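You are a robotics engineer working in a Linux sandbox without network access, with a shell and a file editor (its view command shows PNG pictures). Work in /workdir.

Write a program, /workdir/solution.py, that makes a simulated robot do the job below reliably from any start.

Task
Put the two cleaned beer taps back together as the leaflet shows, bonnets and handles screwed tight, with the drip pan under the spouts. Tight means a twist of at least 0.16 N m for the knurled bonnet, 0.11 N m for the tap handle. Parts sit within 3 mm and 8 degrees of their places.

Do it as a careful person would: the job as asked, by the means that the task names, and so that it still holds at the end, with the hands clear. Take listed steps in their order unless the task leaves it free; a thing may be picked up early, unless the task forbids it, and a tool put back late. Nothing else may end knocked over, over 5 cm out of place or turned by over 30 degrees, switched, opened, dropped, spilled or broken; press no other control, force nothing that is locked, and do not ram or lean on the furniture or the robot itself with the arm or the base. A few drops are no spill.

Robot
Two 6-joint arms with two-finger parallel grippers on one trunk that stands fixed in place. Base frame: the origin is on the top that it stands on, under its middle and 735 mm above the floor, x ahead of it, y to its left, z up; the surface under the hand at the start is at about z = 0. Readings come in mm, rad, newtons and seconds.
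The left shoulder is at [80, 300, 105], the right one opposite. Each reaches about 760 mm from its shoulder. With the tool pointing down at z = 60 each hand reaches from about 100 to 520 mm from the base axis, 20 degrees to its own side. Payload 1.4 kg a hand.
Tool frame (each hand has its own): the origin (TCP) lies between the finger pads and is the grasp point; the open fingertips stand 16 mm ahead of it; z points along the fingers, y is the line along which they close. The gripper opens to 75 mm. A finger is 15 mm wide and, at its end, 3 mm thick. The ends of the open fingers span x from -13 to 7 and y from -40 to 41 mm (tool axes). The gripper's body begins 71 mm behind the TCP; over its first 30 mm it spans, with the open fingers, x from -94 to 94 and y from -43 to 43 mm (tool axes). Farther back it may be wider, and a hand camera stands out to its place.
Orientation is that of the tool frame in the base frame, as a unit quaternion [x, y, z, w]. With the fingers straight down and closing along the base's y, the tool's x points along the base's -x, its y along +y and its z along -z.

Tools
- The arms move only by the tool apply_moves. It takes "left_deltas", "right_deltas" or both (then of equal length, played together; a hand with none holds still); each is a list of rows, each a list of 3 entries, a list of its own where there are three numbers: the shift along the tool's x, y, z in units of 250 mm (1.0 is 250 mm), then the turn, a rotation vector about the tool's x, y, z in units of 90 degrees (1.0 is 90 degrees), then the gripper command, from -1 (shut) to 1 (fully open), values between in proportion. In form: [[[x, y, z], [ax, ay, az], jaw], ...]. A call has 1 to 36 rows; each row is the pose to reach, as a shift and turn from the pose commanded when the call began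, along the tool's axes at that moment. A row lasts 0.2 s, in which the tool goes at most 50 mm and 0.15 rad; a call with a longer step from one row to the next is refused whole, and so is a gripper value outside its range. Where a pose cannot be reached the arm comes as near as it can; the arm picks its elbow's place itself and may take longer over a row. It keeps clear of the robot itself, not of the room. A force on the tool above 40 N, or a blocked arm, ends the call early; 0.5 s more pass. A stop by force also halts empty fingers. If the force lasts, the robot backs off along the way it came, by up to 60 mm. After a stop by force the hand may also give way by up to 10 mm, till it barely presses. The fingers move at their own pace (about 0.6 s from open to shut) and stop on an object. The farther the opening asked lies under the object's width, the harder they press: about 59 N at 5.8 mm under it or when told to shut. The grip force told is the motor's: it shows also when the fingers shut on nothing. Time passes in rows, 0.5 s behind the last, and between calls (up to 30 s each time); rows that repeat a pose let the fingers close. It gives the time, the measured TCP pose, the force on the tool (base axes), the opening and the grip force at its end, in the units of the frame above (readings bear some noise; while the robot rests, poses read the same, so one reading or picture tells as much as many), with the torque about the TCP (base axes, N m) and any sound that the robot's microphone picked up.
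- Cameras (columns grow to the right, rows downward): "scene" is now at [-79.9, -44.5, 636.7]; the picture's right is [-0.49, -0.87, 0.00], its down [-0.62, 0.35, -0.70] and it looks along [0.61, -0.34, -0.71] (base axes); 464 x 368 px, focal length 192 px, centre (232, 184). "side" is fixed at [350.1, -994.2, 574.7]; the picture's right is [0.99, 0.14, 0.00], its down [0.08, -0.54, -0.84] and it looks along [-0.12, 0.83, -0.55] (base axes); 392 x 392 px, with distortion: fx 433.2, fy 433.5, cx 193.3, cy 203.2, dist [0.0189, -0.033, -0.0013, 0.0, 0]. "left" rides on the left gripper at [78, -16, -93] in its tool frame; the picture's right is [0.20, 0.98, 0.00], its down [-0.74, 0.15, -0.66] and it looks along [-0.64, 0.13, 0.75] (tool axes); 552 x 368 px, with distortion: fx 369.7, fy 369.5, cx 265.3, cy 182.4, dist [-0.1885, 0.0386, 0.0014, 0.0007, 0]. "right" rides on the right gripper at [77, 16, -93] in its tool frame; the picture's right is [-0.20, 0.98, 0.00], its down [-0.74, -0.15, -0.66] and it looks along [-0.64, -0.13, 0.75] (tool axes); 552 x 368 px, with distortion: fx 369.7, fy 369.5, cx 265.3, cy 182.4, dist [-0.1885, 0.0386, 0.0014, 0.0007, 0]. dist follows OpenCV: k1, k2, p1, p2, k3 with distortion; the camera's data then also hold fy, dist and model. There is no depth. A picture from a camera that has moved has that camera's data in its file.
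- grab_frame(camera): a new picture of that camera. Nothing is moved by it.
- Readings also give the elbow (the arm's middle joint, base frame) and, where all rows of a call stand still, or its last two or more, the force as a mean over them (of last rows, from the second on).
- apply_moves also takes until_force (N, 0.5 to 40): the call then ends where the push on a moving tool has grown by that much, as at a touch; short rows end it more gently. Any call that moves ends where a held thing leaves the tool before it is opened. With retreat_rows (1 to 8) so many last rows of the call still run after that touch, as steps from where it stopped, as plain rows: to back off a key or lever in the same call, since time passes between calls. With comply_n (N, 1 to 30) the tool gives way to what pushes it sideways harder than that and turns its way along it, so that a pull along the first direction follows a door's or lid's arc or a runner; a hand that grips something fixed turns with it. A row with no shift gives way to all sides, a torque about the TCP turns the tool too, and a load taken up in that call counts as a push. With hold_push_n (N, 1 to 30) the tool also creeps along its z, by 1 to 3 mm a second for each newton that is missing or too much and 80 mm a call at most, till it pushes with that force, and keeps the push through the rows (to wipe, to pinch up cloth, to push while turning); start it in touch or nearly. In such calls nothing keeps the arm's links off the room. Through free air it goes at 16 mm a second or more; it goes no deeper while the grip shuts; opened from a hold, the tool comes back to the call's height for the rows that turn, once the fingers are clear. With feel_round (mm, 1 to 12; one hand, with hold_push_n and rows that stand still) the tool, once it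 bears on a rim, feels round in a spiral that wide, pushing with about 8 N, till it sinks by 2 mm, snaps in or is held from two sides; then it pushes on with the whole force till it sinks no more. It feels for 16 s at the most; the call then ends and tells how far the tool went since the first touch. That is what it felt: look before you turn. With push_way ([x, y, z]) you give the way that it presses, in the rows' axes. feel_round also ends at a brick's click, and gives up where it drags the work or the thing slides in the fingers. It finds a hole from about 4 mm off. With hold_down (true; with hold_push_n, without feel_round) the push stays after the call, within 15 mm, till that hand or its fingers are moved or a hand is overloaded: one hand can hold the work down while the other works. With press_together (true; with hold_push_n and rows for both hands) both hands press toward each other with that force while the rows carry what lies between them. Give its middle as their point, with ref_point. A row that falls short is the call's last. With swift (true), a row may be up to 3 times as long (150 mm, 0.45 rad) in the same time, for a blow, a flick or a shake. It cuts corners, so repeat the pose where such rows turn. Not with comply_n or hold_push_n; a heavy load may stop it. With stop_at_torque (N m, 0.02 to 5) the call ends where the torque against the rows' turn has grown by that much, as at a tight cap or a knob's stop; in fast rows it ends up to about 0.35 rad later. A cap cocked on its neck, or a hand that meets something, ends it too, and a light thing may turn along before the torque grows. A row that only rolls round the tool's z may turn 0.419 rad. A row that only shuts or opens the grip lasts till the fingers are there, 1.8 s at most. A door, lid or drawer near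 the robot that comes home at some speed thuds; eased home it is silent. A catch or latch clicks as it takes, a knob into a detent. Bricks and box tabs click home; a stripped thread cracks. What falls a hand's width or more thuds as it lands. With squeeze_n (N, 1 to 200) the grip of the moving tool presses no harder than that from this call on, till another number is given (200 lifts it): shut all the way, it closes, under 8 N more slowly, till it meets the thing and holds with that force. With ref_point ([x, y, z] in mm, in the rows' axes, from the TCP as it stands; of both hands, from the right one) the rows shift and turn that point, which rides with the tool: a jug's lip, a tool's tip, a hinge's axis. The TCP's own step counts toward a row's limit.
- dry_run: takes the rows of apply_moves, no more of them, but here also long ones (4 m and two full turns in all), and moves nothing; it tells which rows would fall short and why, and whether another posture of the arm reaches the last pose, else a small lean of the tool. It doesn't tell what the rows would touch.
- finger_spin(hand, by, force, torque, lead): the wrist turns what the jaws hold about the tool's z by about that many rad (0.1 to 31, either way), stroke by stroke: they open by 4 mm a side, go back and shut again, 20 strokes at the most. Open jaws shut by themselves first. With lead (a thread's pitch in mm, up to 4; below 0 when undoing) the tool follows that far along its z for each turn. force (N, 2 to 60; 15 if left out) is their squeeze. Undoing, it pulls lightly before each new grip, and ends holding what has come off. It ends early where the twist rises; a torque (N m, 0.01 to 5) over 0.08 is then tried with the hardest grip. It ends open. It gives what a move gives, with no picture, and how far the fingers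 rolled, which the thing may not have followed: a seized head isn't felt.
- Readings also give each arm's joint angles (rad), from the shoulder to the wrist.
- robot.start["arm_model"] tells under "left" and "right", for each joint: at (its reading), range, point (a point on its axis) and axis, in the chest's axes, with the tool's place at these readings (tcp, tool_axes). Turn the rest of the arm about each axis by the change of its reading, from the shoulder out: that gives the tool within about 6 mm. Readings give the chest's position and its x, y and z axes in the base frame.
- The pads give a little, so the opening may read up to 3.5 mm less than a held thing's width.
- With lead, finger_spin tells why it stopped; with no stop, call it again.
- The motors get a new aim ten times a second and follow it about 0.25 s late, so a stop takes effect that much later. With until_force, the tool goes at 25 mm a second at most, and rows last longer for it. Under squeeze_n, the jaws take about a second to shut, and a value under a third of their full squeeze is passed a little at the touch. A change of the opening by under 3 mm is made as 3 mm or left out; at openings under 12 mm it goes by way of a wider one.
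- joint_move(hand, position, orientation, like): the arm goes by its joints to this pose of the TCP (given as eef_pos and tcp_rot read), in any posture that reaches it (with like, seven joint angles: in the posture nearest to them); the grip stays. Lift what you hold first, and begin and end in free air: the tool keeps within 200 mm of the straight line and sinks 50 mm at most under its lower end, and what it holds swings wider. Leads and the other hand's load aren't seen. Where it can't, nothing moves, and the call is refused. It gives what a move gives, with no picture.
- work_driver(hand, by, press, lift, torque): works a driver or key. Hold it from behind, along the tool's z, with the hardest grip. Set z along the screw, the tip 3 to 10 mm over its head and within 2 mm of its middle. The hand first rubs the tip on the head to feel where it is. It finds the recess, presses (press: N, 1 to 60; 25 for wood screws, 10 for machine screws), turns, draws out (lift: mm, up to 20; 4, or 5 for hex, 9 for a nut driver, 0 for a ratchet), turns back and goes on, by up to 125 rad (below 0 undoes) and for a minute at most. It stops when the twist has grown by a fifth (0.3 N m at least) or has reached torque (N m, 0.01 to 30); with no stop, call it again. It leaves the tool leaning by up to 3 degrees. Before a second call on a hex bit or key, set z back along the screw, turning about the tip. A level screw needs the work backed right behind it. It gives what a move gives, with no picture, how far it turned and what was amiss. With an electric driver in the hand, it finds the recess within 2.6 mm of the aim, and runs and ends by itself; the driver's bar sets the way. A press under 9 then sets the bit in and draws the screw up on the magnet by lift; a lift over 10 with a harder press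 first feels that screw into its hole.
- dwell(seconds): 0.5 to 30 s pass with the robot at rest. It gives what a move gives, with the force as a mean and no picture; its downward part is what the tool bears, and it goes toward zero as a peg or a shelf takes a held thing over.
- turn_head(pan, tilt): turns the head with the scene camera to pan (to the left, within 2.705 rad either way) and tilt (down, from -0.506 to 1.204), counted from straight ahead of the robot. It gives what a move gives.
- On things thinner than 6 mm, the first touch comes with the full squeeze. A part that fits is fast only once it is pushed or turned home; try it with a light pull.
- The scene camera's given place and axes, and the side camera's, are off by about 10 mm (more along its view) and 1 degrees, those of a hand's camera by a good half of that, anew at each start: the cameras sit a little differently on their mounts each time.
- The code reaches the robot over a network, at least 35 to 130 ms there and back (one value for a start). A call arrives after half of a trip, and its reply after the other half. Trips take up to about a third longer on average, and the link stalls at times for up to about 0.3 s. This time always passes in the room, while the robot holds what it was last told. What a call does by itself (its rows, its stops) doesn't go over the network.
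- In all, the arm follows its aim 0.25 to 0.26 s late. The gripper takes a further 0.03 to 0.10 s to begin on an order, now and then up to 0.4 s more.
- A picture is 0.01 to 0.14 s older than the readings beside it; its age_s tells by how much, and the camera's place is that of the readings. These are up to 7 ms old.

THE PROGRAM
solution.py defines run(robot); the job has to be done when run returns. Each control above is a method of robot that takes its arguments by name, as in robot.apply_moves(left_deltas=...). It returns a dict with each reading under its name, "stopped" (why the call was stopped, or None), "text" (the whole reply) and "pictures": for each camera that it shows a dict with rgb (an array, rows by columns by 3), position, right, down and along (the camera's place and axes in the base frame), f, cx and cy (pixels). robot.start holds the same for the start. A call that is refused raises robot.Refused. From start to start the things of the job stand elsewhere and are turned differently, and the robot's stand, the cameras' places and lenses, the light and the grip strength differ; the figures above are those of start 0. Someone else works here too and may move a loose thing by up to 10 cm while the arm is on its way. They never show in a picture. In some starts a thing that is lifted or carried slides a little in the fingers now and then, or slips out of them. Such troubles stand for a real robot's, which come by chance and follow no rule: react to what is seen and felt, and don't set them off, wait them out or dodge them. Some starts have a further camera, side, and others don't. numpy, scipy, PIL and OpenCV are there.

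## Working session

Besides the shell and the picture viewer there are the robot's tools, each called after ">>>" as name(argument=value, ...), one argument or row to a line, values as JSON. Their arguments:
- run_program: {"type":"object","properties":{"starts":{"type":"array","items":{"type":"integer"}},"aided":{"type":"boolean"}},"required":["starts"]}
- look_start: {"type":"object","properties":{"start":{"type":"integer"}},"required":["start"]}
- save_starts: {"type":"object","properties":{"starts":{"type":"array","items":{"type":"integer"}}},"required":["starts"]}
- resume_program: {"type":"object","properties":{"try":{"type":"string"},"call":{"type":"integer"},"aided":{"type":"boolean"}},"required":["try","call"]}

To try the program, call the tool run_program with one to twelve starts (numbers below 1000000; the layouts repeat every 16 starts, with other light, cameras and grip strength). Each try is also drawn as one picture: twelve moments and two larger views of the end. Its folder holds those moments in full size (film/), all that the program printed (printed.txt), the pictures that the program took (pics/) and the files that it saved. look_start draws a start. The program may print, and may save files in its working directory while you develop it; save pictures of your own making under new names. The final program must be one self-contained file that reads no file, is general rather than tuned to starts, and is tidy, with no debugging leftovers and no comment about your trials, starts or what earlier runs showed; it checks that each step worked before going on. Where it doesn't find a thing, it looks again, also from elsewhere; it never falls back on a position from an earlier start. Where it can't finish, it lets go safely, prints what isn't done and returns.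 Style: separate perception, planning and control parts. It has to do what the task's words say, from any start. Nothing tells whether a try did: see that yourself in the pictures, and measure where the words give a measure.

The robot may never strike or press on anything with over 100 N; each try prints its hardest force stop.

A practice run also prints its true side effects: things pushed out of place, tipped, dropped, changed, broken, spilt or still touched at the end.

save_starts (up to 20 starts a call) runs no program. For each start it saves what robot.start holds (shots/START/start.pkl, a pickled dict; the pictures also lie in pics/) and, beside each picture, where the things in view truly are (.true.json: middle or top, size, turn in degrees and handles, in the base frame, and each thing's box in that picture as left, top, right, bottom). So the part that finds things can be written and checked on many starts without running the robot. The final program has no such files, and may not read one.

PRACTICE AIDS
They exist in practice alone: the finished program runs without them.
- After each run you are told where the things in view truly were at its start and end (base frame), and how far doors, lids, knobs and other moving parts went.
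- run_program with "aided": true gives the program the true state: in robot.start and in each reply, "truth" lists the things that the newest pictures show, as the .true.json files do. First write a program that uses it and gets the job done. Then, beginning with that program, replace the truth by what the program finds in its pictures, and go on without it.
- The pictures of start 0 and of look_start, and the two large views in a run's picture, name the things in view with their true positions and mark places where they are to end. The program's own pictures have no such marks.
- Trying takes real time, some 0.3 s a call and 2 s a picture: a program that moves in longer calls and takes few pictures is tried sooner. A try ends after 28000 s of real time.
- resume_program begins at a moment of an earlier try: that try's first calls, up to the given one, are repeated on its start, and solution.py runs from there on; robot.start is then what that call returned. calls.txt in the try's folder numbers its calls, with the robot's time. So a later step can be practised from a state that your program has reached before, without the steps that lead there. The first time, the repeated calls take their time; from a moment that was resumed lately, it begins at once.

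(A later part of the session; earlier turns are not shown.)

```bash
cd /workdir && cat src/00_head.py src/10_shapes.py src/20_arm.py
```

```text
"""Reassembles two beer taps with one arm, guided by its hand camera.

Lengths are in mm and angles in rad unless a name says otherwise. Poses are 4x4 matrices.
The work frame is the base frame levelled and raised so that the top of the board is z = 0.

Parts of this file: geometry, shapes, arm model, perception, planning, control, the job.
"""
import cv2
import numpy as np
from scipy.spatial import ConvexHull
from scipy.spatial.transform import Rotation


class Trouble(Exception):
    """A step did not work out."""


# ======================================================================================
# Geometry
# ======================================================================================

UP = np.array([0.0, 0.0, 1.0])


def rotation(vector):
    return cv2.Rodrigues(np.array(vector, float))[0]


def rotation_vector(matrix):
    axis = np.array([matrix[2, 1] - matrix[1, 2], matrix[0, 2] - matrix[2, 0], matrix[1, 0] - matrix[0, 1]])
    sine = np.linalg.norm(axis) / 2
    if sine < 1e-9:
        return axis / 2
    return axis / (2 * sine) * np.arctan2(sine, (np.trace(matrix) - 1) / 2)


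def pose(position=(0, 0, 0), axes=np.eye(3)):
    frame = np.eye(4)
    frame[:3, :3] = axes
    frame[:3, 3] = position
    return frame


def upright(position, yaw=0.0):
    return pose(position, rotation(UP * yaw))


def inverse(frame):
    return pose(-frame[:3, :3].T @ frame[:3, 3], frame[:3, :3].T)


def carry(frame, points):
    return np.asarray(points, float) @ frame[:3, :3].T + frame[:3, 3]


def nudged(frame, twist):
    """The frame shifted by twist[:3] and turned about its own origin by twist[3:], in the parent's axes."""
    return pose(frame[:3, 3] + twist[:3], rotation(twist[3:]) @ frame[:3, :3])


def shifted(frame, shift):
    return pose(frame[:3, 3] + shift, frame[:3, :3])


def turned(frame, pivot, turn):
    matrix = rotation(turn)
    return pose(pivot + matrix @ (frame[:3, 3] - pivot), matrix @ frame[:3, :3])


def twist_between(start, end):
    return np.r_[end[:3, 3] - start[:3, 3], rotation_vector(end[:3, :3] @ start[:3, :3].T)]


def heading(frame):
    return np.arctan2(frame[1, 0], frame[0, 0])


def lean(frame):
    return np.arccos(np.clip(frame[2, 2], -1, 1))


def wrapped(angle, period=2 * np.pi):
    return (angle + period / 2) % period - period / 2


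def cross(a, b):
    return np.stack([a[..., 1] * b[..., 2] - a[..., 2] * b[..., 1],
                     a[..., 2] * b[..., 0] - a[..., 0] * b[..., 2],
                     a[..., 0] * b[..., 1] - a[..., 1] * b[..., 0]], -1)


def unit(vectors):
    return vectors / np.maximum(np.linalg.norm(vectors, axis=-1, keepdims=True), 1e-12)


def grid(xs, ys, z=0.0):
    return np.stack(np.meshgrid(xs, ys, [z], indexing="ij"), -1).reshape(-1, 3).astype(float)


def circle(radius, z, count=12):
    angles = np.arange(count) * 2 * np.pi / count
    return np.c_[radius * np.cos(angles), radius * np.sin(angles), np.full(count, z)]


# ======================================================================================
# Shapes of the things, each in its own frame with z up
# ======================================================================================

class Lathe:
    """A turned solid. The profile lists (radius, height) upward on the outside, then inward and down a bore.

    rims and flanks name the profile's corners and stretches whose edges show well in pictures.
    """

    AXES = {"z": np.eye(3), "x": np.eye(3)[[2, 0, 1]], "y": np.eye(3)[[1, 2, 0]]}

    def __init__(self, profile, rims=(), flanks=(), origin=(0, 0, 0), axis="z"):
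        self.profile, self.rims, self.flanks = np.array(profile, float), rims, flanks
        self.frame = pose(origin, self.AXES[axis])
        self.centre = carry(self.frame, UP * (self.profile[:, 1].min() + self.profile[:, 1].max()) / 2)
        self.radius = np.hypot(self.profile[:, 0].max(), np.ptp(self.profile[:, 1]) / 2)

    def edges(self, eye, step):
        """Points and tangents of the edges that may show from the eye."""
        eye = carry(inverse(self.frame), eye)
        points, tangents = [np.zeros((0, 3))], [np.zeros((0, 3))]
        for radius, height in self.profile[list(self.rims)]:
            angles = np.linspace(0, 2 * np.pi, max(8, int(2 * np.pi * radius / step)), endpoint=False)
            points.append(np.c_[radius * np.cos(angles), radius * np.sin(angles), np.full(len(angles), height)])
            tangents.append(np.c_[-np.sin(angles), np.cos(angles), 0 * angles])
        for i in self.flanks:
            (r0, h0), (r1, h1) = self.profile[i:i + 2]
            cosine = (r0 + (r1 - r0) / (h1 - h0) * (eye[2] - h0)) / max(np.hypot(*eye[:2]), 1e-6)
            if abs(cosine) < 1:
                count = max(1, int((h1 - h0) / step))
                for angle in np.arctan2(eye[1], eye[0]) + np.array([1, -1]) * np.arccos(cosine):
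                    low, high = (np.array([r * np.cos(angle), r * np.sin(angle), h]) for r, h in ((r0, h0), (r1, h1)))
                    points.append(low + np.outer((np.arange(count) + 0.5) / count, high - low))
                    tangents.append(np.tile(high - low, (count, 1)))
        return carry(self.frame, np.vstack(points)), np.vstack(tangents) @ self.frame[:3, :3].T

    def hides(self, points, eye):
        points, eye = carry(inverse(self.frame), points), carry(inverse(self.frame), eye)
        (x, y, z), (dx, dy, dz) = points.T, unit(eye - points).T
        hit = np.zeros(len(points), bool)
        with np.errstate(all="ignore"):
            for (r0, h0), (r1, h1) in zip(self.profile, self.profile[1:]):
                if h0 == h1:
                    way = (h0 - z) / dz
                    radius = np.hypot(x + way * dx, y + way * dy)
                    hit |= (way > 0.4) & (radius > min(r0, r1)) & (radius < max(r0, r1))
                    continue
                slope = (r1 - r0) / (h1 - h0)
                radius, growth = r0 - 0.03 * np.sign(h1 - h0) + slope * (z - h0), slope * dz
                a, b = dx * dx + dy * dy - growth ** 2, x * dx + y * dy - radius * growth
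                root = np.sqrt(b * b - a * (x * x + y * y - radius ** 2))
                for way in ((root - b) / a, (-root - b) / a):
                    hit |= (way > 0.4) & (z + way * dz > min(h0, h1)) & (z + way * dz < max(h0, h1))
        return hit

    def corners(self):
        """Points whose hull encloses the solid."""
        angles = np.arange(16) * np.pi / 8
        return carry(self.frame, [(r * np.cos(a), r * np.sin(a), h) for r, h in self.profile for a in angles])

    def skin(self):
        """Points all over the solid's surface."""
        stretches = [np.linspace(a, b, 2 + int(np.linalg.norm(b - a) / 10)) for a, b in zip(self.profile, self.profile[1:])]
        return carry(self.frame, np.vstack([circle(r, h, 3 + int(0.7 * r)) for r, h in np.unique(np.vstack(stretches), axis=0)]))


class Block:
    """A box between two corners; of a flat one, only the top's edges show."""

    def __init__(self, low, high, flat=False):
        self.low, self.high, self.flat = np.array(low, float), np.array(high, float), flat
        self.centre, self.radius = (self.low + self.high) / 2, np.linalg.norm(self.high - self.low) / 2

    def edges(self, eye, step):
        points, tangents = [np.zeros((0, 3))], [np.zeros((0, 3))]
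        for axis in (0, 1):
            count = int((self.high - self.low)[axis] / (2.5 * step))
            for side in (0, 1):
                for level in (1,) if self.flat else (0, 1):
                    shares = np.tile([side, side, level], (count, 1)).astype(float)
                    shares[:, axis] = (np.arange(count) + 0.5) / max(count, 1)
                    points.append(self.low + shares * (self.high - self.low))
                    tangents.append(np.tile(np.eye(3)[axis], (count, 1)))
        return np.vstack(points), np.vstack(tangents)

    def hides(self, points, eye):
        ways = eye - points + 1e-9
        first, second = (self.low + 0.05 - points) / ways, (self.high - 0.05 - points) / ways
        enter, leave = np.minimum(first, second).max(1), np.maximum(first, second).min(1)
        return (leave > np.maximum(enter, 0)) & (enter < 1)

    def corners(self):
        return self.low + np.indices((2, 2, 2)).reshape(3, -1).T * (self.high - self.low)

    def skin(self):
        """Points all over the box's top."""
        return grid(*(np.linspace(a, b, 2 + int((b - a) / 12)) for a, b in zip(self.low[:2], self.high[:2])), self.high[2])


BOARD_SIZE = (300.0, 720.0, 9.0)
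PAN_SIZE = (150.0, 50.0, 18.0)
PLATE_TOP = 13.0
RAIL_FRONT, RAIL_BACK, RAIL_SIDE, RAIL_WIDTH, RAIL_TOP = -78.0, -22.2, 77.5, 3.9, 20.1
NECK_X, NECK_Y, NECK_TOP, SOCKET_FLOOR = -8.5, 47.9, 135.8, 121.8
SPOUT_X, SPOUT_END = -43.2, 60.5
PEG_TOP = 8.0
LEVER_TOP, LEVER_FOOT, BALL_IN_HOLDER = 45.0, -17.0, 19.0


def stand_solids():
    solids = [
        Block((-85, -105, 3), (85, 105, PLATE_TOP)),
        Block((RAIL_BACK, -RAIL_SIDE - RAIL_WIDTH, PLATE_TOP), (RAIL_BACK + RAIL_WIDTH, RAIL_SIDE + RAIL_WIDTH, RAIL_TOP)),
        Lathe([(0, -75), (20, -75), (20, 75), (0, 75)], flanks=[1], origin=(55.4, 0, 96.4), axis="y"),
        Lathe([(19.9, PLATE_TOP), (19.9, 96.4)], rims=[0], flanks=[0], origin=(55.4, 0, 0)),
    ]
    for side in (1, -1):
        near, far = sorted([side * RAIL_SIDE, side * (RAIL_SIDE + RAIL_WIDTH)])
        solids += [
            Block((RAIL_FRONT, near, PLATE_TOP), (RAIL_BACK, far, RAIL_TOP)),
            Lathe([(12.85, 110), (12.85, NECK_TOP), (10.6, NECK_TOP), (9.5, NECK_TOP - 1.5), (9.5, SOCKET_FLOOR), (0, SOCKET_FLOOR)],
                  rims=[1, 2, 3], flanks=[0], origin=(NECK_X, side * NECK_Y, 0)),
            Lathe([(7.05, SPOUT_END), (7.05, 82)], rims=[0], flanks=[0], origin=(SPOUT_X, side * NECK_Y, 0)),
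            Lathe([(0, -43), (8, -43), (8, -28), (13, -18), (13, 27), (17, 27), (17, 55)], origin=(0, side * NECK_Y, 100), axis="x"),
        ]
    return solids


def ball_profile(radius):
    return [(radius * np.cos(angle), radius * np.sin(angle)) for angle in np.radians([-60, -35, -12, 12, 35, 62])]


SOLIDS = {
    "stand": stand_solids(),
    "pan": [Block((-PAN_SIZE[0] / 2, -PAN_SIZE[1] / 2, 0), (PAN_SIZE[0] / 2, PAN_SIZE[1] / 2, PAN_SIZE[2]), flat=True)],
    "seal": [Lathe([(8.8, 0), (8.8, 4), (6.1, 4), (6.1, 0)], rims=[0, 1, 2], flanks=[0])],
    "holder": [Lathe([(13.3, 0), (13.3, 16), (0, 16)], rims=[0, 1], flanks=[0])],
    "lever": [Lathe(ball_profile(8.5) + [(3.95, 7.6), (3.95, LEVER_TOP), (0, LEVER_TOP)], rims=[7], flanks=[1, 2, 3, 6])],
    "ring": [Lathe([(8.85, 0), (8.85, 6), (4.6, 6), (4.6, 0)], rims=[0, 1, 2], flanks=[0])],
    "bonnet": [Lathe([(17.5, 0), (17.5, 20), (5.3, 20), (5.3, 16), (0, 16)], rims=[0, 1, 2], flanks=[0])],
    "handle": [Lathe([(9.07, 0), (9.07, 14.5), (9.37, 14.5), (14.07, 76), (11, 85), (0, 87)], rims=[0, 2], flanks=[0, 2])],
}

# One finger in the tool frame, y counted outward from its pad: corners, the edges that show, and two convex pieces.
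FINGER_CORNERS = np.array([(7, 0, 16), (7, 2.9, 16), (-6, 0, 15.2), (7.1, 0, 0), (7.1, 7.6, -11.3), (7.2, 3.2, -52),
                           (7.2, 23.4, -49.2), (-47.9, 2.1, -32.3), (12, 3, -75), (12, 32, -64), (-70, 2, -57)], float)
FINGER_EDGES = [(0, 1), (0, 2), (0, 3), (1, 4), (3, 5), (4, 6), (2, 7)]
FINGER_PIECES = [[0, 1, 2, 3, 4], [2, 3, 4, 5, 6, 7], [5, 6, 7, 8, 9, 10]]
FINGER_BASE = Block((-94, 0, -75), (12, 30, -58))
PALM = Block((-94, -43, -101), (35, 43, -71))
WRIST = Block((-80, -35, -190), (-10, 35, -101))
HAND_CAMERA = Block((60, -38, -122), (104, 38, -78))
FINGERTIP = 16.0
FULL_OPENING = 75.0


# ======================================================================================
# Arm model
# ======================================================================================

JOINTS = [0, 1, 3, 4, 5, 6]
ELBOW_LIMIT = 2.85


class Chain:
    """The nominal kinematics of one arm, in the base frame."""

    def __init__(self, start, hand):
        model = start["arm_model"][hand]
        self.rest = np.array(model["at"])[JOINTS]
        self.low, self.high = np.array(model["range"])[JOINTS].T
        self.high[2] = min(self.high[2], ELBOW_LIMIT)
        chest = np.array(start["chest position"])
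        self.pivots = np.array(model["point"])[JOINTS] + chest
        self.axes = unit(np.array(model["axis"])[JOINTS])
        self.tool = pose(np.array(model["tcp"]) + chest, Rotation.from_matrix(np.array(model["tool_axes"]).T).as_matrix())

    def forward(self, joints):
        """The tool's pose, and a point on each joint's axis with that axis."""
        turn, shift = np.eye(3), np.zeros(3)
        pivots, axes = np.empty((6, 3)), np.empty((6, 3))
        for i in range(6):
            pivots[i], axes[i] = turn @ self.pivots[i] + shift, turn @ self.axes[i]
            turn = turn @ rotation(self.axes[i] * (joints[i] - self.rest[i]))
            shift = pivots[i] - turn @ self.pivots[i]
        return pose(shift, turn) @ self.tool, pivots, axes

    def solve(self, goal, guess, forward=None):
        """The joint angles that put the tool at the goal, or None. Joint limits are not checked."""
        joints = np.array(guess, float)
        for _ in range(40):
            tool, pivots, axes = (forward or self.forward)(joints)
            error = twist_between(tool, goal)
            if np.abs(error[:3]).max() < 0.01 and np.abs(error[3:]).max() < 5e-5:
                return joints
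            step = np.linalg.lstsq(joint_twists(pivots, axes, tool[:3, 3]), error, rcond=1e-6)[0]
            joints += step * min(1.0, 0.4 / np.abs(step).max())
        return None

    def margin(self, joints):
        return min((joints - self.low).min(), (self.high - joints).min())


def joint_twists(pivots, axes, point):
    """How a frame at this point shifts and turns per rad of each joint."""
    return np.vstack([cross(axes, point - pivots).T, axes.T])


class ArmModel:
    """Where the tool and its camera truly are in the work frame, given the joint readings.

    The errors of the nominal chain are a vector of parameters that perception estimates.
    """

    SPREADS = {
        "offset": [0.004, 0.03, 0.03, 0.03, 0.03, 0.04],
        "gain": [0.008] * 6,
        "sag": [0.002, 0.004, 0.002],
        "play": [0.0015] + [0.001] * 5,
        "stretch": [1.5, 1.5],
        "base": [8.0, 0.012, 0.015],
        "mount": [1.5, 1.5, 1.5, 0.006, 0.006, 0.006],
        "drift": [0.0012] * 6,
    }
    USUAL_POSTURE = np.array([0.0, 0.2, 1.7, 1.2, 1.57, 0.0])

    def __init__(self, chain, mount):
        self.chain, self.mount = chain, mount
        self.spread = np.concatenate(list(self.SPREADS.values()))
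        ends = np.cumsum([len(spread) for spread in self.SPREADS.values()])
        self.slot = {name: slice(end - len(spread), end) for (name, spread), end in zip(self.SPREADS.items(), ends)}
        self.errors = np.zeros(ends[-1])
        self.errors[self.slot["base"]][0] = -BOARD_SIZE[2] - 2
        self.errors[self.slot["play"]] = [-0.002] + [-0.0005] * 5

    def _loads(self, joints):
        """The gravity torque on the shoulder, the elbow and the wrist, roughly in N m."""
        tool, pivots, axes = self.chain.forward(joints)
        spots = np.array([(pivots[1] + pivots[2]) / 2, (pivots[2] + pivots[3]) / 2, pivots[3], pivots[4], carry(tool, [0, 0, -110])])
        weights = np.array([1.0, 1.0, 0.45, 0.4, 0.8]) * 9.81e-3
        return np.array([weights[first:] @ (cross(spots[first:] - pivots[joint], -UP) @ axes[joint])
                         for joint, first in ((1, 0), (2, 1), (3, 3))])

    def forward(self, joints, sense=0.0):
        """Like Chain.forward. The sense is the way that each joint last moved, from -1 to 1."""
        error = {name: self.errors[slot] for name, slot in self.slot.items()}
        true = joints + error["offset"] + error["drift"] + error["play"] * sense + error["gain"] * (joints - self.USUAL_POSTURE)
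        true[1:4] += error["sag"] * self._loads(joints)
        tool, pivots, axes = self.chain.forward(true)
        tool = shifted(tool, error["stretch"] @ unit(np.diff(pivots[1:4], axis=0)))
        foot = self.chain.pivots[0]
        base = shifted(turned(np.eye(4), foot, [error["base"][1], error["base"][2], 0]), UP * error["base"][0])
        return base @ tool, carry(base, pivots), axes @ base[:3, :3].T

    def camera(self, joints, sense):
        """The camera's pose, and its twist per unit of each error."""
        tool, pivots, axes = self.forward(joints, sense)
        camera = tool @ nudged(self.mount, self.errors[self.slot["mount"]])
        twists = joint_twists(pivots, axes, camera[:3, 3])
        base = joint_twists(self.chain.pivots[[0, 0]], np.eye(3)[:2], camera[:3, 3])
        columns = {
            "offset": twists,
            "gain": twists * (joints - self.USUAL_POSTURE),
            "sag": twists[:, 1:4] * self._loads(joints),
            "play": twists * sense,
            "stretch": np.vstack([unit(np.diff(pivots[1:4], axis=0)).T, np.zeros((3, 2))]),
            "base": np.c_[np.r_[UP, 0, 0, 0], base],
            "mount": np.kron(np.eye(2), tool[:3, :3]),
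            "drift": twists,
        }
        return camera, np.hstack([columns[name] for name in self.SPREADS])
```

```bash
cd /workdir && cat src/30_picture.py src/32_fingers.py src/34_world.py
```

```text
# ======================================================================================
# Perception: pictures and edges
# ======================================================================================

class Picture:
    """One camera picture with its lens."""

    def __init__(self, data):
        self.rgb = np.asarray(data["rgb"], np.float32)
        self.sharp = cv2.GaussianBlur(self.rgb, (0, 0), 0.6)
        self.size = np.array(self.rgb.shape[1::-1])
        self.focal = np.array([data["f"], data.get("fy", data["f"])])
        self.centre = np.array([data["cx"], data["cy"]])
        self.distortion = np.asarray(data.get("dist", np.zeros(5)), float)
        axes = np.array([data["right"], data["down"], data["along"]]).T
        self.told_pose = pose(data["position"], Rotation.from_matrix(axes).as_matrix())
        self._edge_maps = None

    def project(self, camera, points):
        local = (points - camera[:3, 3]) @ camera[:3, :3]
        depth = np.maximum(local[..., 2], 1.0)
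        return self.through_lens(local[..., 0] / depth, local[..., 1] / depth)

    def through_lens(self, x, y):
        squared = np.minimum(x * x + y * y, 2.0)
        k1, k2, p1, p2, k3 = self.distortion
        scale = 1 + squared * (k1 + squared * (k2 + squared * k3))
        bent = np.stack([x * scale + 2 * p1 * x * y + p2 * (squared + 2 * x * x),
                         y * scale + 2 * p2 * x * y + p1 * (squared + 2 * y * y)], -1)
        return bent * self.focal + self.centre

    def holds(self, pixels, border=3):
        return ((pixels >= border) & (pixels < self.size - 1 - border)).all(-1)

    def rays(self, camera, pixels):
        lens = np.array([[self.focal[0], 0, self.centre[0]], [0, self.focal[1], self.centre[1]], [0, 0, 1]])
        flat = cv2.undistortPoints(np.array(pixels, float).reshape(-1, 1, 2), lens, self.distortion).reshape(-1, 2)
        return np.c_[flat, np.ones(len(flat))] @ camera[:3, :3].T

    def edges_across(self, pixels, normals, reach):
        """Along each normal: the offsets at which the picture has an edge, and how clear each is (0 to 1)."""
        steps = np.arange(-reach - 1, reach + 1.01, 0.5)
        profiles = 0
        for side in (-1, 0, 1):
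            spots = (pixels + side * normals[:, ::-1] * [-1, 1])[:, None] + steps[:, None] * normals[:, None]
            profiles = profiles + cv2.remap(self.sharp, spots.astype(np.float32), None, cv2.INTER_CUBIC, borderMode=cv2.BORDER_REPLICATE)
        slope = np.linalg.norm(profiles[:, 4:] - profiles[:, :-4], axis=2) / 6
        before, here, after = slope[:, :-2], slope[:, 1:-1], slope[:, 2:]
        peak = (here > before) & (here >= after) & (here > 2.0)
        offsets = steps[3:-3] + 0.25 * (before - after) / np.where(peak, before - 2 * here + after, -np.inf)
        return offsets, peak * here / (here + 8)

    def edge_maps(self):
        """How clearly each pixel lies on an edge, for eight directions of the edge's normal."""
        if self._edge_maps is None:
            soft = cv2.GaussianBlur(self.rgb, (0, 0), 1.3)
            dx, dy = cv2.Sobel(soft, -1, 1, 0, scale=1 / 8), cv2.Sobel(soft, -1, 0, 1, scale=1 / 8)
            xx, xy, yy = (dx * dx).sum(2), (dx * dy).sum(2), (dy * dy).sum(2)
            slopes = np.array([np.sqrt(np.maximum(xx * c * c + 2 * xy * c * s + yy * s * s, 0))
                               for c, s in zip(np.cos(np.arange(8) * np.pi / 8), np.sin(np.arange(8) * np.pi / 8))], np.float32)
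            clear = np.maximum(slopes - np.roll(slopes, 4, axis=0), 0)
            self._edge_maps = clear / (clear + 4)
        return self._edge_maps

    def edge_score(self, pixels, normals, covered=None):
        """The mean edge clarity under outlines (last axis: their points); unseen points count a little."""
        directions = np.round(np.arctan2(normals[..., 1], normals[..., 0]) / (np.pi / 8)).astype(int) % 8
        seen = self.holds(pixels, 1)
        columns, rows = np.moveaxis(np.clip(pixels + 0.5, 0, self.size - 1).astype(int), -1, 0)
        if covered is not None:
            seen &= ~covered[rows, columns]
        return np.where(seen, self.edge_maps()[directions, rows, columns], 0.12).mean(-1)


class Outline:
    """Points on the visible edges of shapes, as a camera sees them."""

    def __init__(self, picture, camera, points, tangents, owners=None):
        self.points = points
        self.owners = np.zeros(len(points), int) if owners is None else owners
        self.pixels = picture.project(camera, points)
        slopes = np.stack([picture.project(camera, points + 0.01 * axis) - self.pixels for axis in np.eye(3)], -1) / 0.01
        along = unit(np.einsum("nij,nj->ni", slopes, tangents))
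        self.normals = along[:, ::-1] * [1, -1]
        self.gradients = np.einsum("ni,nij->nj", self.normals, slopes)

    def __len__(self):
        return len(self.points)

    def keep(self, chosen):
        for name in ("points", "owners", "pixels", "normals", "gradients"):
            setattr(self, name, getattr(self, name)[chosen])
        return self

    def keep_seen(self, picture, covered=None):
        self.keep(picture.holds(self.pixels))
        if covered is not None:
            self.keep(~covered[self.pixels[:, 1].astype(int), self.pixels[:, 0].astype(int)])
        return self

    def motion(self, pivot):
        """How far each edge point moves across itself, in pixels, per twist of its shape about the pivot."""
        return np.c_[self.gradients, cross(self.points - pivot, self.gradients)]


def nearest_edges(edges, expected, blur):
    """The edge near each expected offset, and the trust (0 to 1) that there is one."""
    offsets, clarity = edges
    weights = clarity * np.exp(-0.5 * ((offsets - expected[:, None]) / blur) ** 2)
    total = weights.sum(1)
    return (weights * offsets).sum(1) / np.maximum(total, 1e-12), total / (total + 0.15)


def fit_to_edges(outline_at, picture, covariance, blurs, start=None):
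    """Finds the change of some parameters that lays an outline on the picture's edges.

    outline_at(change) gives the outline, its motion per parameter and each point's weight.
    Returns the change, its covariance, the last outline and the trust in each of its points.
    """
    change = np.zeros(len(covariance)) if start is None else start.copy()
    prior = information = np.linalg.inv(covariance)
    for blur in blurs:
        outline, motion, weights = outline_at(change)
        trust, step = np.zeros(len(outline)), np.zeros(len(change))
        if not len(outline):
            break
        edges = picture.edges_across(outline.pixels, outline.normals, int(2.5 * blur + 2))
        for _ in range(6):
            offsets, trust = nearest_edges(edges, motion @ step, blur)
            weighted = motion.T * (trust * weights / min(blur, 1.5) ** 2)
            information = prior + weighted @ motion
            step = np.linalg.solve(information, weighted @ offsets - prior @ change)
        change = change + step
    return change, np.linalg.inv(information), outline, trust


def silhouette(picture, camera, hulls, grow=0):
    """The pixels covered by the convex hulls of these sets of points."""
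    mask = np.zeros(picture.rgb.shape[:2], np.uint8)
    for points in hulls:
        local = carry(inverse(camera), points)
        hull = cv2.convexHull((local[:, :2] / np.maximum(local[:, 2:], 1)).astype(np.float32))[:, 0]
        border = np.linspace(hull, np.roll(hull, -1, axis=0), 40, axis=1).reshape(-1, 2)
        pixels = picture.through_lens(*np.clip(border, -1.3, 1.3).T)
        cv2.fillPoly(mask, [(pixels * 8).astype(np.int32)], 1, shift=3)
    if grow:
        mask = cv2.dilate(mask, cv2.getStructuringElement(cv2.MORPH_ELLIPSE, (2 * grow + 1, 2 * grow + 1)))
    return mask > 0


def finger_corners(opening, side):
    return (FINGER_CORNERS + [0, opening / 2, 0]) * [1, side, 1]


def finger_hulls(opening):
    return [finger_corners(opening, side)[piece] for side in (1, -1) for piece in FINGER_PIECES] + [PALM.corners()]


def finger_outline(picture, mount, opening):
    points, tangents = [], []
    for side in (1, -1):
        corners = finger_corners(opening, side)
        for first, second in FINGER_EDGES:
            way = corners[second] - corners[first]
            count = max(3, int(np.linalg.norm(way) / 1.5))
            points.append(corners[first] + np.outer((np.arange(count) + 1) / (count + 1), way))
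            tangents.append(np.tile(way, (count, 1)))
    outline = Outline(picture, mount, np.vstack(points), np.vstack(tangents))
    outline.keep(picture.holds(outline.pixels, 5))
    mask = silhouette(picture, mount, finger_hulls(opening))
    inside = [mask[tuple((outline.pixels + gap * outline.normals + 0.5).astype(int).T[::-1])] for gap in (-3, 3)]
    return outline.keep(inside[0] != inside[1])


def best_shift(picture, outline, reach, covered=None, rolls=(0.0,)):
    """How far each outline point moves across itself under the shift and roll that suit the picture best."""
    thinned = slice(None, None, max(1, len(outline) // 250))
    middle = outline.pixels.mean(0)
    sideways = (outline.pixels - middle)[:, ::-1] * [-1, 1]
    steps = np.arange(-(reach // 2) * 2, reach + 1, 2)
    shifts = np.stack(np.meshgrid(steps, steps), -1).reshape(-1, 1, 2)
    scores = np.array([picture.edge_score((outline.pixels + roll * sideways)[thinned] + shifts, outline.normals[thinned], covered)
                       for roll in rolls])
    roll, shift = np.unravel_index(scores.argmax(), scores.shape)
    return ((shifts[shift] + rolls[roll] * sideways) * outline.normals).sum(1)


def change_for(offsets, motion, covariance):
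    """The likeliest change of parameters that moves an outline by about these offsets."""
    weighted = motion.T * (10 / len(offsets))
    return np.linalg.solve(np.linalg.inv(covariance) + weighted @ motion, weighted @ offsets)


def fit_fingers(picture, opening, mount, covariance, depth=None):
    """Refines the camera's pose in the tool frame; with a depth, starts from a wide search that much nearer."""
    def outline_at(change):
        camera = nudged(mount, change)
        outline = finger_outline(picture, camera, opening)
        return outline, -outline.motion(camera[:3, 3]), np.full(len(outline), 0.5)

    start, blurs = np.zeros(6), (2.5, 1.5, 0.8)
    if depth is not None:
        start[:3], blurs = depth * mount[:3, 2], (6, 4) + blurs
        for reach in (40, 12):
            outline, motion, _ = outline_at(start)
            start += change_for(best_shift(picture, outline, reach, rolls=(-0.03, 0, 0.03)), motion, covariance)
    change, covariance, _, trust = fit_to_edges(outline_at, picture, covariance, blurs, start)
    return trust.mean(), nudged(mount, change), covariance


def find_mount(shots, told_mount):
    """The hand camera's true pose in the tool frame, from (picture, opening) pairs; None if the fingers don't show."""
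    covariance = np.diag([7.0] * 3 + [0.01] * 3) ** 2
    fits = [fit_fingers(*shots[0], told_mount, covariance, depth) for depth in range(-18, 19, 6)]
    match, mount, covariance = max(fits, key=lambda fit: fit[0])
    for shot in shots[1:]:
        match, mount, covariance = fit_fingers(*shot, mount, covariance)
    return mount if match > 0.6 else None


# ======================================================================================
# Perception: where the things are, and what the arm's errors are
# ======================================================================================

STANDING = (0.1, 0.002, 0.002)
GOOD_MATCH = 0.5


class Thing:
    """A thing of some kind with its pose; match and seen tell how it showed in the last picture."""

    def __init__(self, kind, frame):
        self.kind, self.pose = kind, frame
        self.match, self.seen, self.sightings = 0.0, 0, 0

    @property
    def position(self):
        return self.pose[:3, 3]

    def point(self, x=0.0, y=0.0, z=0.0):
        return carry(self.pose, [x, y, z])

    def shows(self):
        return self.seen >= 10 and self.match >= GOOD_MATCH


class View:
    """A hand camera picture with the arm's state, and the pixels that the hand and its load cover."""

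    def __init__(self, picture, joints, sense, fingers):
        self.picture, self.joints, self.sense = picture, joints, sense
        self.fingers = self.covered = fingers


def outline_of(picture, camera, placed, covered=None, blockers=(), spacing=4):
    """The outline of (kind, pose) pairs, less what they, the blockers and the covered pixels hide."""
    eye = camera[:3, 3]
    points, tangents, owners, solids = [np.zeros((0, 3))], [np.zeros((0, 3))], [np.zeros(0, int)], []
    for index, (kind, frame) in enumerate(list(placed) + list(blockers)):
        local_eye = carry(inverse(frame), eye)
        for solid in SOLIDS[kind]:
            way = carry(frame, solid.centre) - eye
            distance = np.linalg.norm(way)
            if way @ camera[:3, 2] < 0.65 * distance - solid.radius:
                continue
            solids.append((solid, frame, way))
            if index < len(placed):
                spots, ways = solid.edges(local_eye, spacing * distance / picture.focal[0])
                points.append(carry(frame, spots))
                tangents.append(ways @ frame[:3, :3].T)
                owners.append(np.full(len(spots), index))
    outline = Outline(picture, camera, np.vstack(points), np.vstack(tangents), np.concatenate(owners))
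    outline.keep(unit(outline.points - eye) @ camera[:3, 2] > 0.65).keep_seen(picture, covered)
    rays, hidden = unit(outline.points - eye), np.zeros(len(outline), bool)
    for solid, frame, way in solids:
        near = ~hidden & (way @ way - (rays @ way) ** 2 < solid.radius ** 2)
        if near.any():
            back = inverse(frame)
            hidden[near] = solid.hides(carry(back, outline.points[near]), carry(back, eye))
    return outline.keep(~hidden)


def point_weights(outline, kinds):
    """Neighbouring edge points err alike, so each thing counts as a limited number of them."""
    counts = np.bincount(outline.owners, minlength=len(kinds))
    limits = np.array([90 if kind == "stand" else 25 for kind in kinds])
    return np.minimum(1, limits / np.maximum(counts, 1))[outline.owners]


class World:
    """A Kalman filter over the arm's errors and the poses of the things."""

    def __init__(self, arm):
        self.arm, self.things = arm, []
        self.covariance = np.diag(arm.spread ** 2)
        self.last_joints = arm.chain.rest

    def slot(self, thing):
        start = len(self.arm.errors) + 6 * self.things.index(thing)
        return slice(start, start + 6)

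    def of_kind(self, kind):
        return [thing for thing in self.things if thing.kind == kind]

    def spread(self, thing):
        return np.sqrt(np.diag(self.covariance)[self.slot(thing)])

    def _following(self, thing, leader):
        """The twist of a thing per twist of another one that carries it."""
        matrix = np.eye(6)
        matrix[:3, 3:] = cross(np.eye(3), thing.position - leader.position).T
        return matrix

    def add(self, thing, spread, on=None):
        size = len(self.covariance)
        grow = np.vstack([np.eye(size), np.zeros((6, size))])
        if on is not None:
            grow[size:, self.slot(on)] = self._following(thing, on)
        self.covariance = grow @ self.covariance @ grow.T
        self.covariance[size:, size:] += np.diag(np.square(spread))
        self.things.append(thing)
        return thing

    def remove(self, thing):
        kept = np.delete(np.arange(len(self.covariance)), self.slot(thing))
        self.covariance = self.covariance[np.ix_(kept, kept)]
        self.things.remove(thing)

    def loosen(self, thing, spread, riders=()):
        """Allows for a move of the thing, and of those that ride on it."""
        moves = np.zeros((len(self.covariance), 6))
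        for each in (thing, *riders):
            moves[self.slot(each)] = self._following(each, thing) * spread
        self.covariance += moves @ moves.T

    def _let_drift(self, joints):
        """The arm's unexplained errors change as it moves."""
        travel = np.abs(joints - self.last_joints)
        kept = np.full(6, 0.96 * np.exp(-travel.max() / 0.3))
        kept[0] *= np.exp(-travel[0] / 0.01)
        slot = self.arm.slot["drift"]
        self.arm.errors[slot] *= kept
        self.covariance[slot] *= kept[:, None]
        self.covariance[:, slot] *= kept
        self.covariance[slot, slot] += np.diag((1 - kept ** 2) * self.arm.spread[slot] ** 2)
        self.last_joints = joints

    def camera(self, view):
        return self.arm.camera(view.joints, view.sense)[0]

    def _outline(self, view, things, change):
        count = len(self.arm.errors)
        before = self.arm.errors
        self.arm.errors = before + change[:count]
        camera, twists = self.arm.camera(view.joints, view.sense)
        self.arm.errors = before
        placed = [(thing.kind, nudged(thing.pose, change[self.slot(thing)])) for thing in things]
        others = [(thing.kind, thing.pose) for thing in self.things if thing not in things]
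        outline = outline_of(view.picture, camera, placed, view.covered, others)
        motion = np.zeros((len(outline), len(change)))
        motion[:, :count] = -outline.motion(camera[:3, 3]) @ twists
        for index, thing in enumerate(things):
            own = outline.owners == index
            motion[own, self.slot(thing)] = outline.motion(placed[index][1][:3, 3])[own]
        return outline, motion, point_weights(outline, [thing.kind for thing in things])

    def _fit(self, view, things):
        start = np.zeros(len(self.covariance))
        outline, motion, _ = self._outline(view, things, start)
        if len(outline) < 10:
            return start, self.covariance, outline, np.zeros(len(outline))
        spread = np.percentile(np.sqrt(((motion @ self.covariance) * motion).sum(1)), 80)
        for reach, rolls in ((min(60, int(3 * spread)), np.arange(-4, 5) * 0.025), (10, (-0.015, 0, 0.015))) if spread > 3 else ():
            start += change_for(best_shift(view.picture, outline, reach, view.covered, rolls), motion, self.covariance)
            outline, motion, _ = self._outline(view, things, start)
            if len(outline) < 10:
                break
        blurs = (3, 2, 1.3, 0.8) if spread > 1.5 else (1.6, 0.8)
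        return fit_to_edges(lambda change: self._outline(view, things, change), view.picture, self.covariance, blurs, start)

    def observe(self, view, things=None):
        """Corrects the estimate by the edges of these things. Those that don't fit the picture are left out."""
        self._let_drift(view.joints)
        things = list(self.things if things is None else things)
        while things:
            change, covariance, outline, trust = self._fit(view, things)
            for index, thing in enumerate(things):
                own = outline.owners == index
                thing.seen, thing.match = own.sum(), trust[own].mean() if own.any() else 0.0
            fitting = [thing for thing in things if thing.seen < 10 or thing.shows()]
            if len(fitting) == len(things):
                self.arm.errors = self.arm.errors + change[:len(self.arm.errors)]
                for thing in self.things:
                    thing.pose = nudged(thing.pose, change[self.slot(thing)])
                self.covariance = (covariance + covariance.T) / 2
                return
            things = fitting


class Load(Thing):
    """The part in the hand, with its pose in the tool frame. It may slide and swivel between the pads."""

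    SLIP = np.array([1.0, 0.25, 1.0, 0.012, 0.03, 0.012])

    def __init__(self, kind, frame, grip_point):
        super().__init__(kind, frame)
        self.grip_point = grip_point
        self.covariance = np.diag((0.6 * self.SLIP) ** 2)

    def hulls(self):
        return [carry(self.pose, solid.corners()) for solid in SOLIDS[self.kind]]

    def _moved(self, change):
        return shifted(turned(self.pose, self.grip_point, change[3:]), change[:3])

    def _fit(self, view, mount, covariance, reach):
        def outline_at(change):
            outline = outline_of(view.picture, mount, [(self.kind, self._moved(change))], view.fingers, spacing=3)
            return outline, outline.motion(self.grip_point + change[:3]), point_weights(outline, [self.kind])

        start = np.zeros(6)
        outline, motion, _ = outline_at(start)
        if reach and len(outline) >= 10:
            start = change_for(best_shift(view.picture, outline, reach, view.fingers), motion, covariance)
        change, covariance, outline, trust = fit_to_edges(outline_at, view.picture, covariance, (2.5, 1.5, 0.8), start)
        return trust.mean() if len(outline) >= 10 else 0.0, len(outline), change, covariance

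    def observe(self, view, mount):
        """Corrects the pose by the picture, allowing for a slip if that suits it clearly better."""
        steady = self._fit(view, mount, self.covariance + np.diag((0.25 * self.SLIP) ** 2), 0)
        slipped = self._fit(view, mount, self.covariance + np.diag((self.SLIP * [3, 1, 3, 2, 4, 2]) ** 2), 24)
        self.match, self.seen, change, covariance = slipped if slipped[0] > steady[0] + 0.04 else steady
        if self.shows():
            self.pose, self.covariance = self._moved(change), covariance
        view.covered = view.fingers | silhouette(view.picture, mount, self.hulls(), 3)
```

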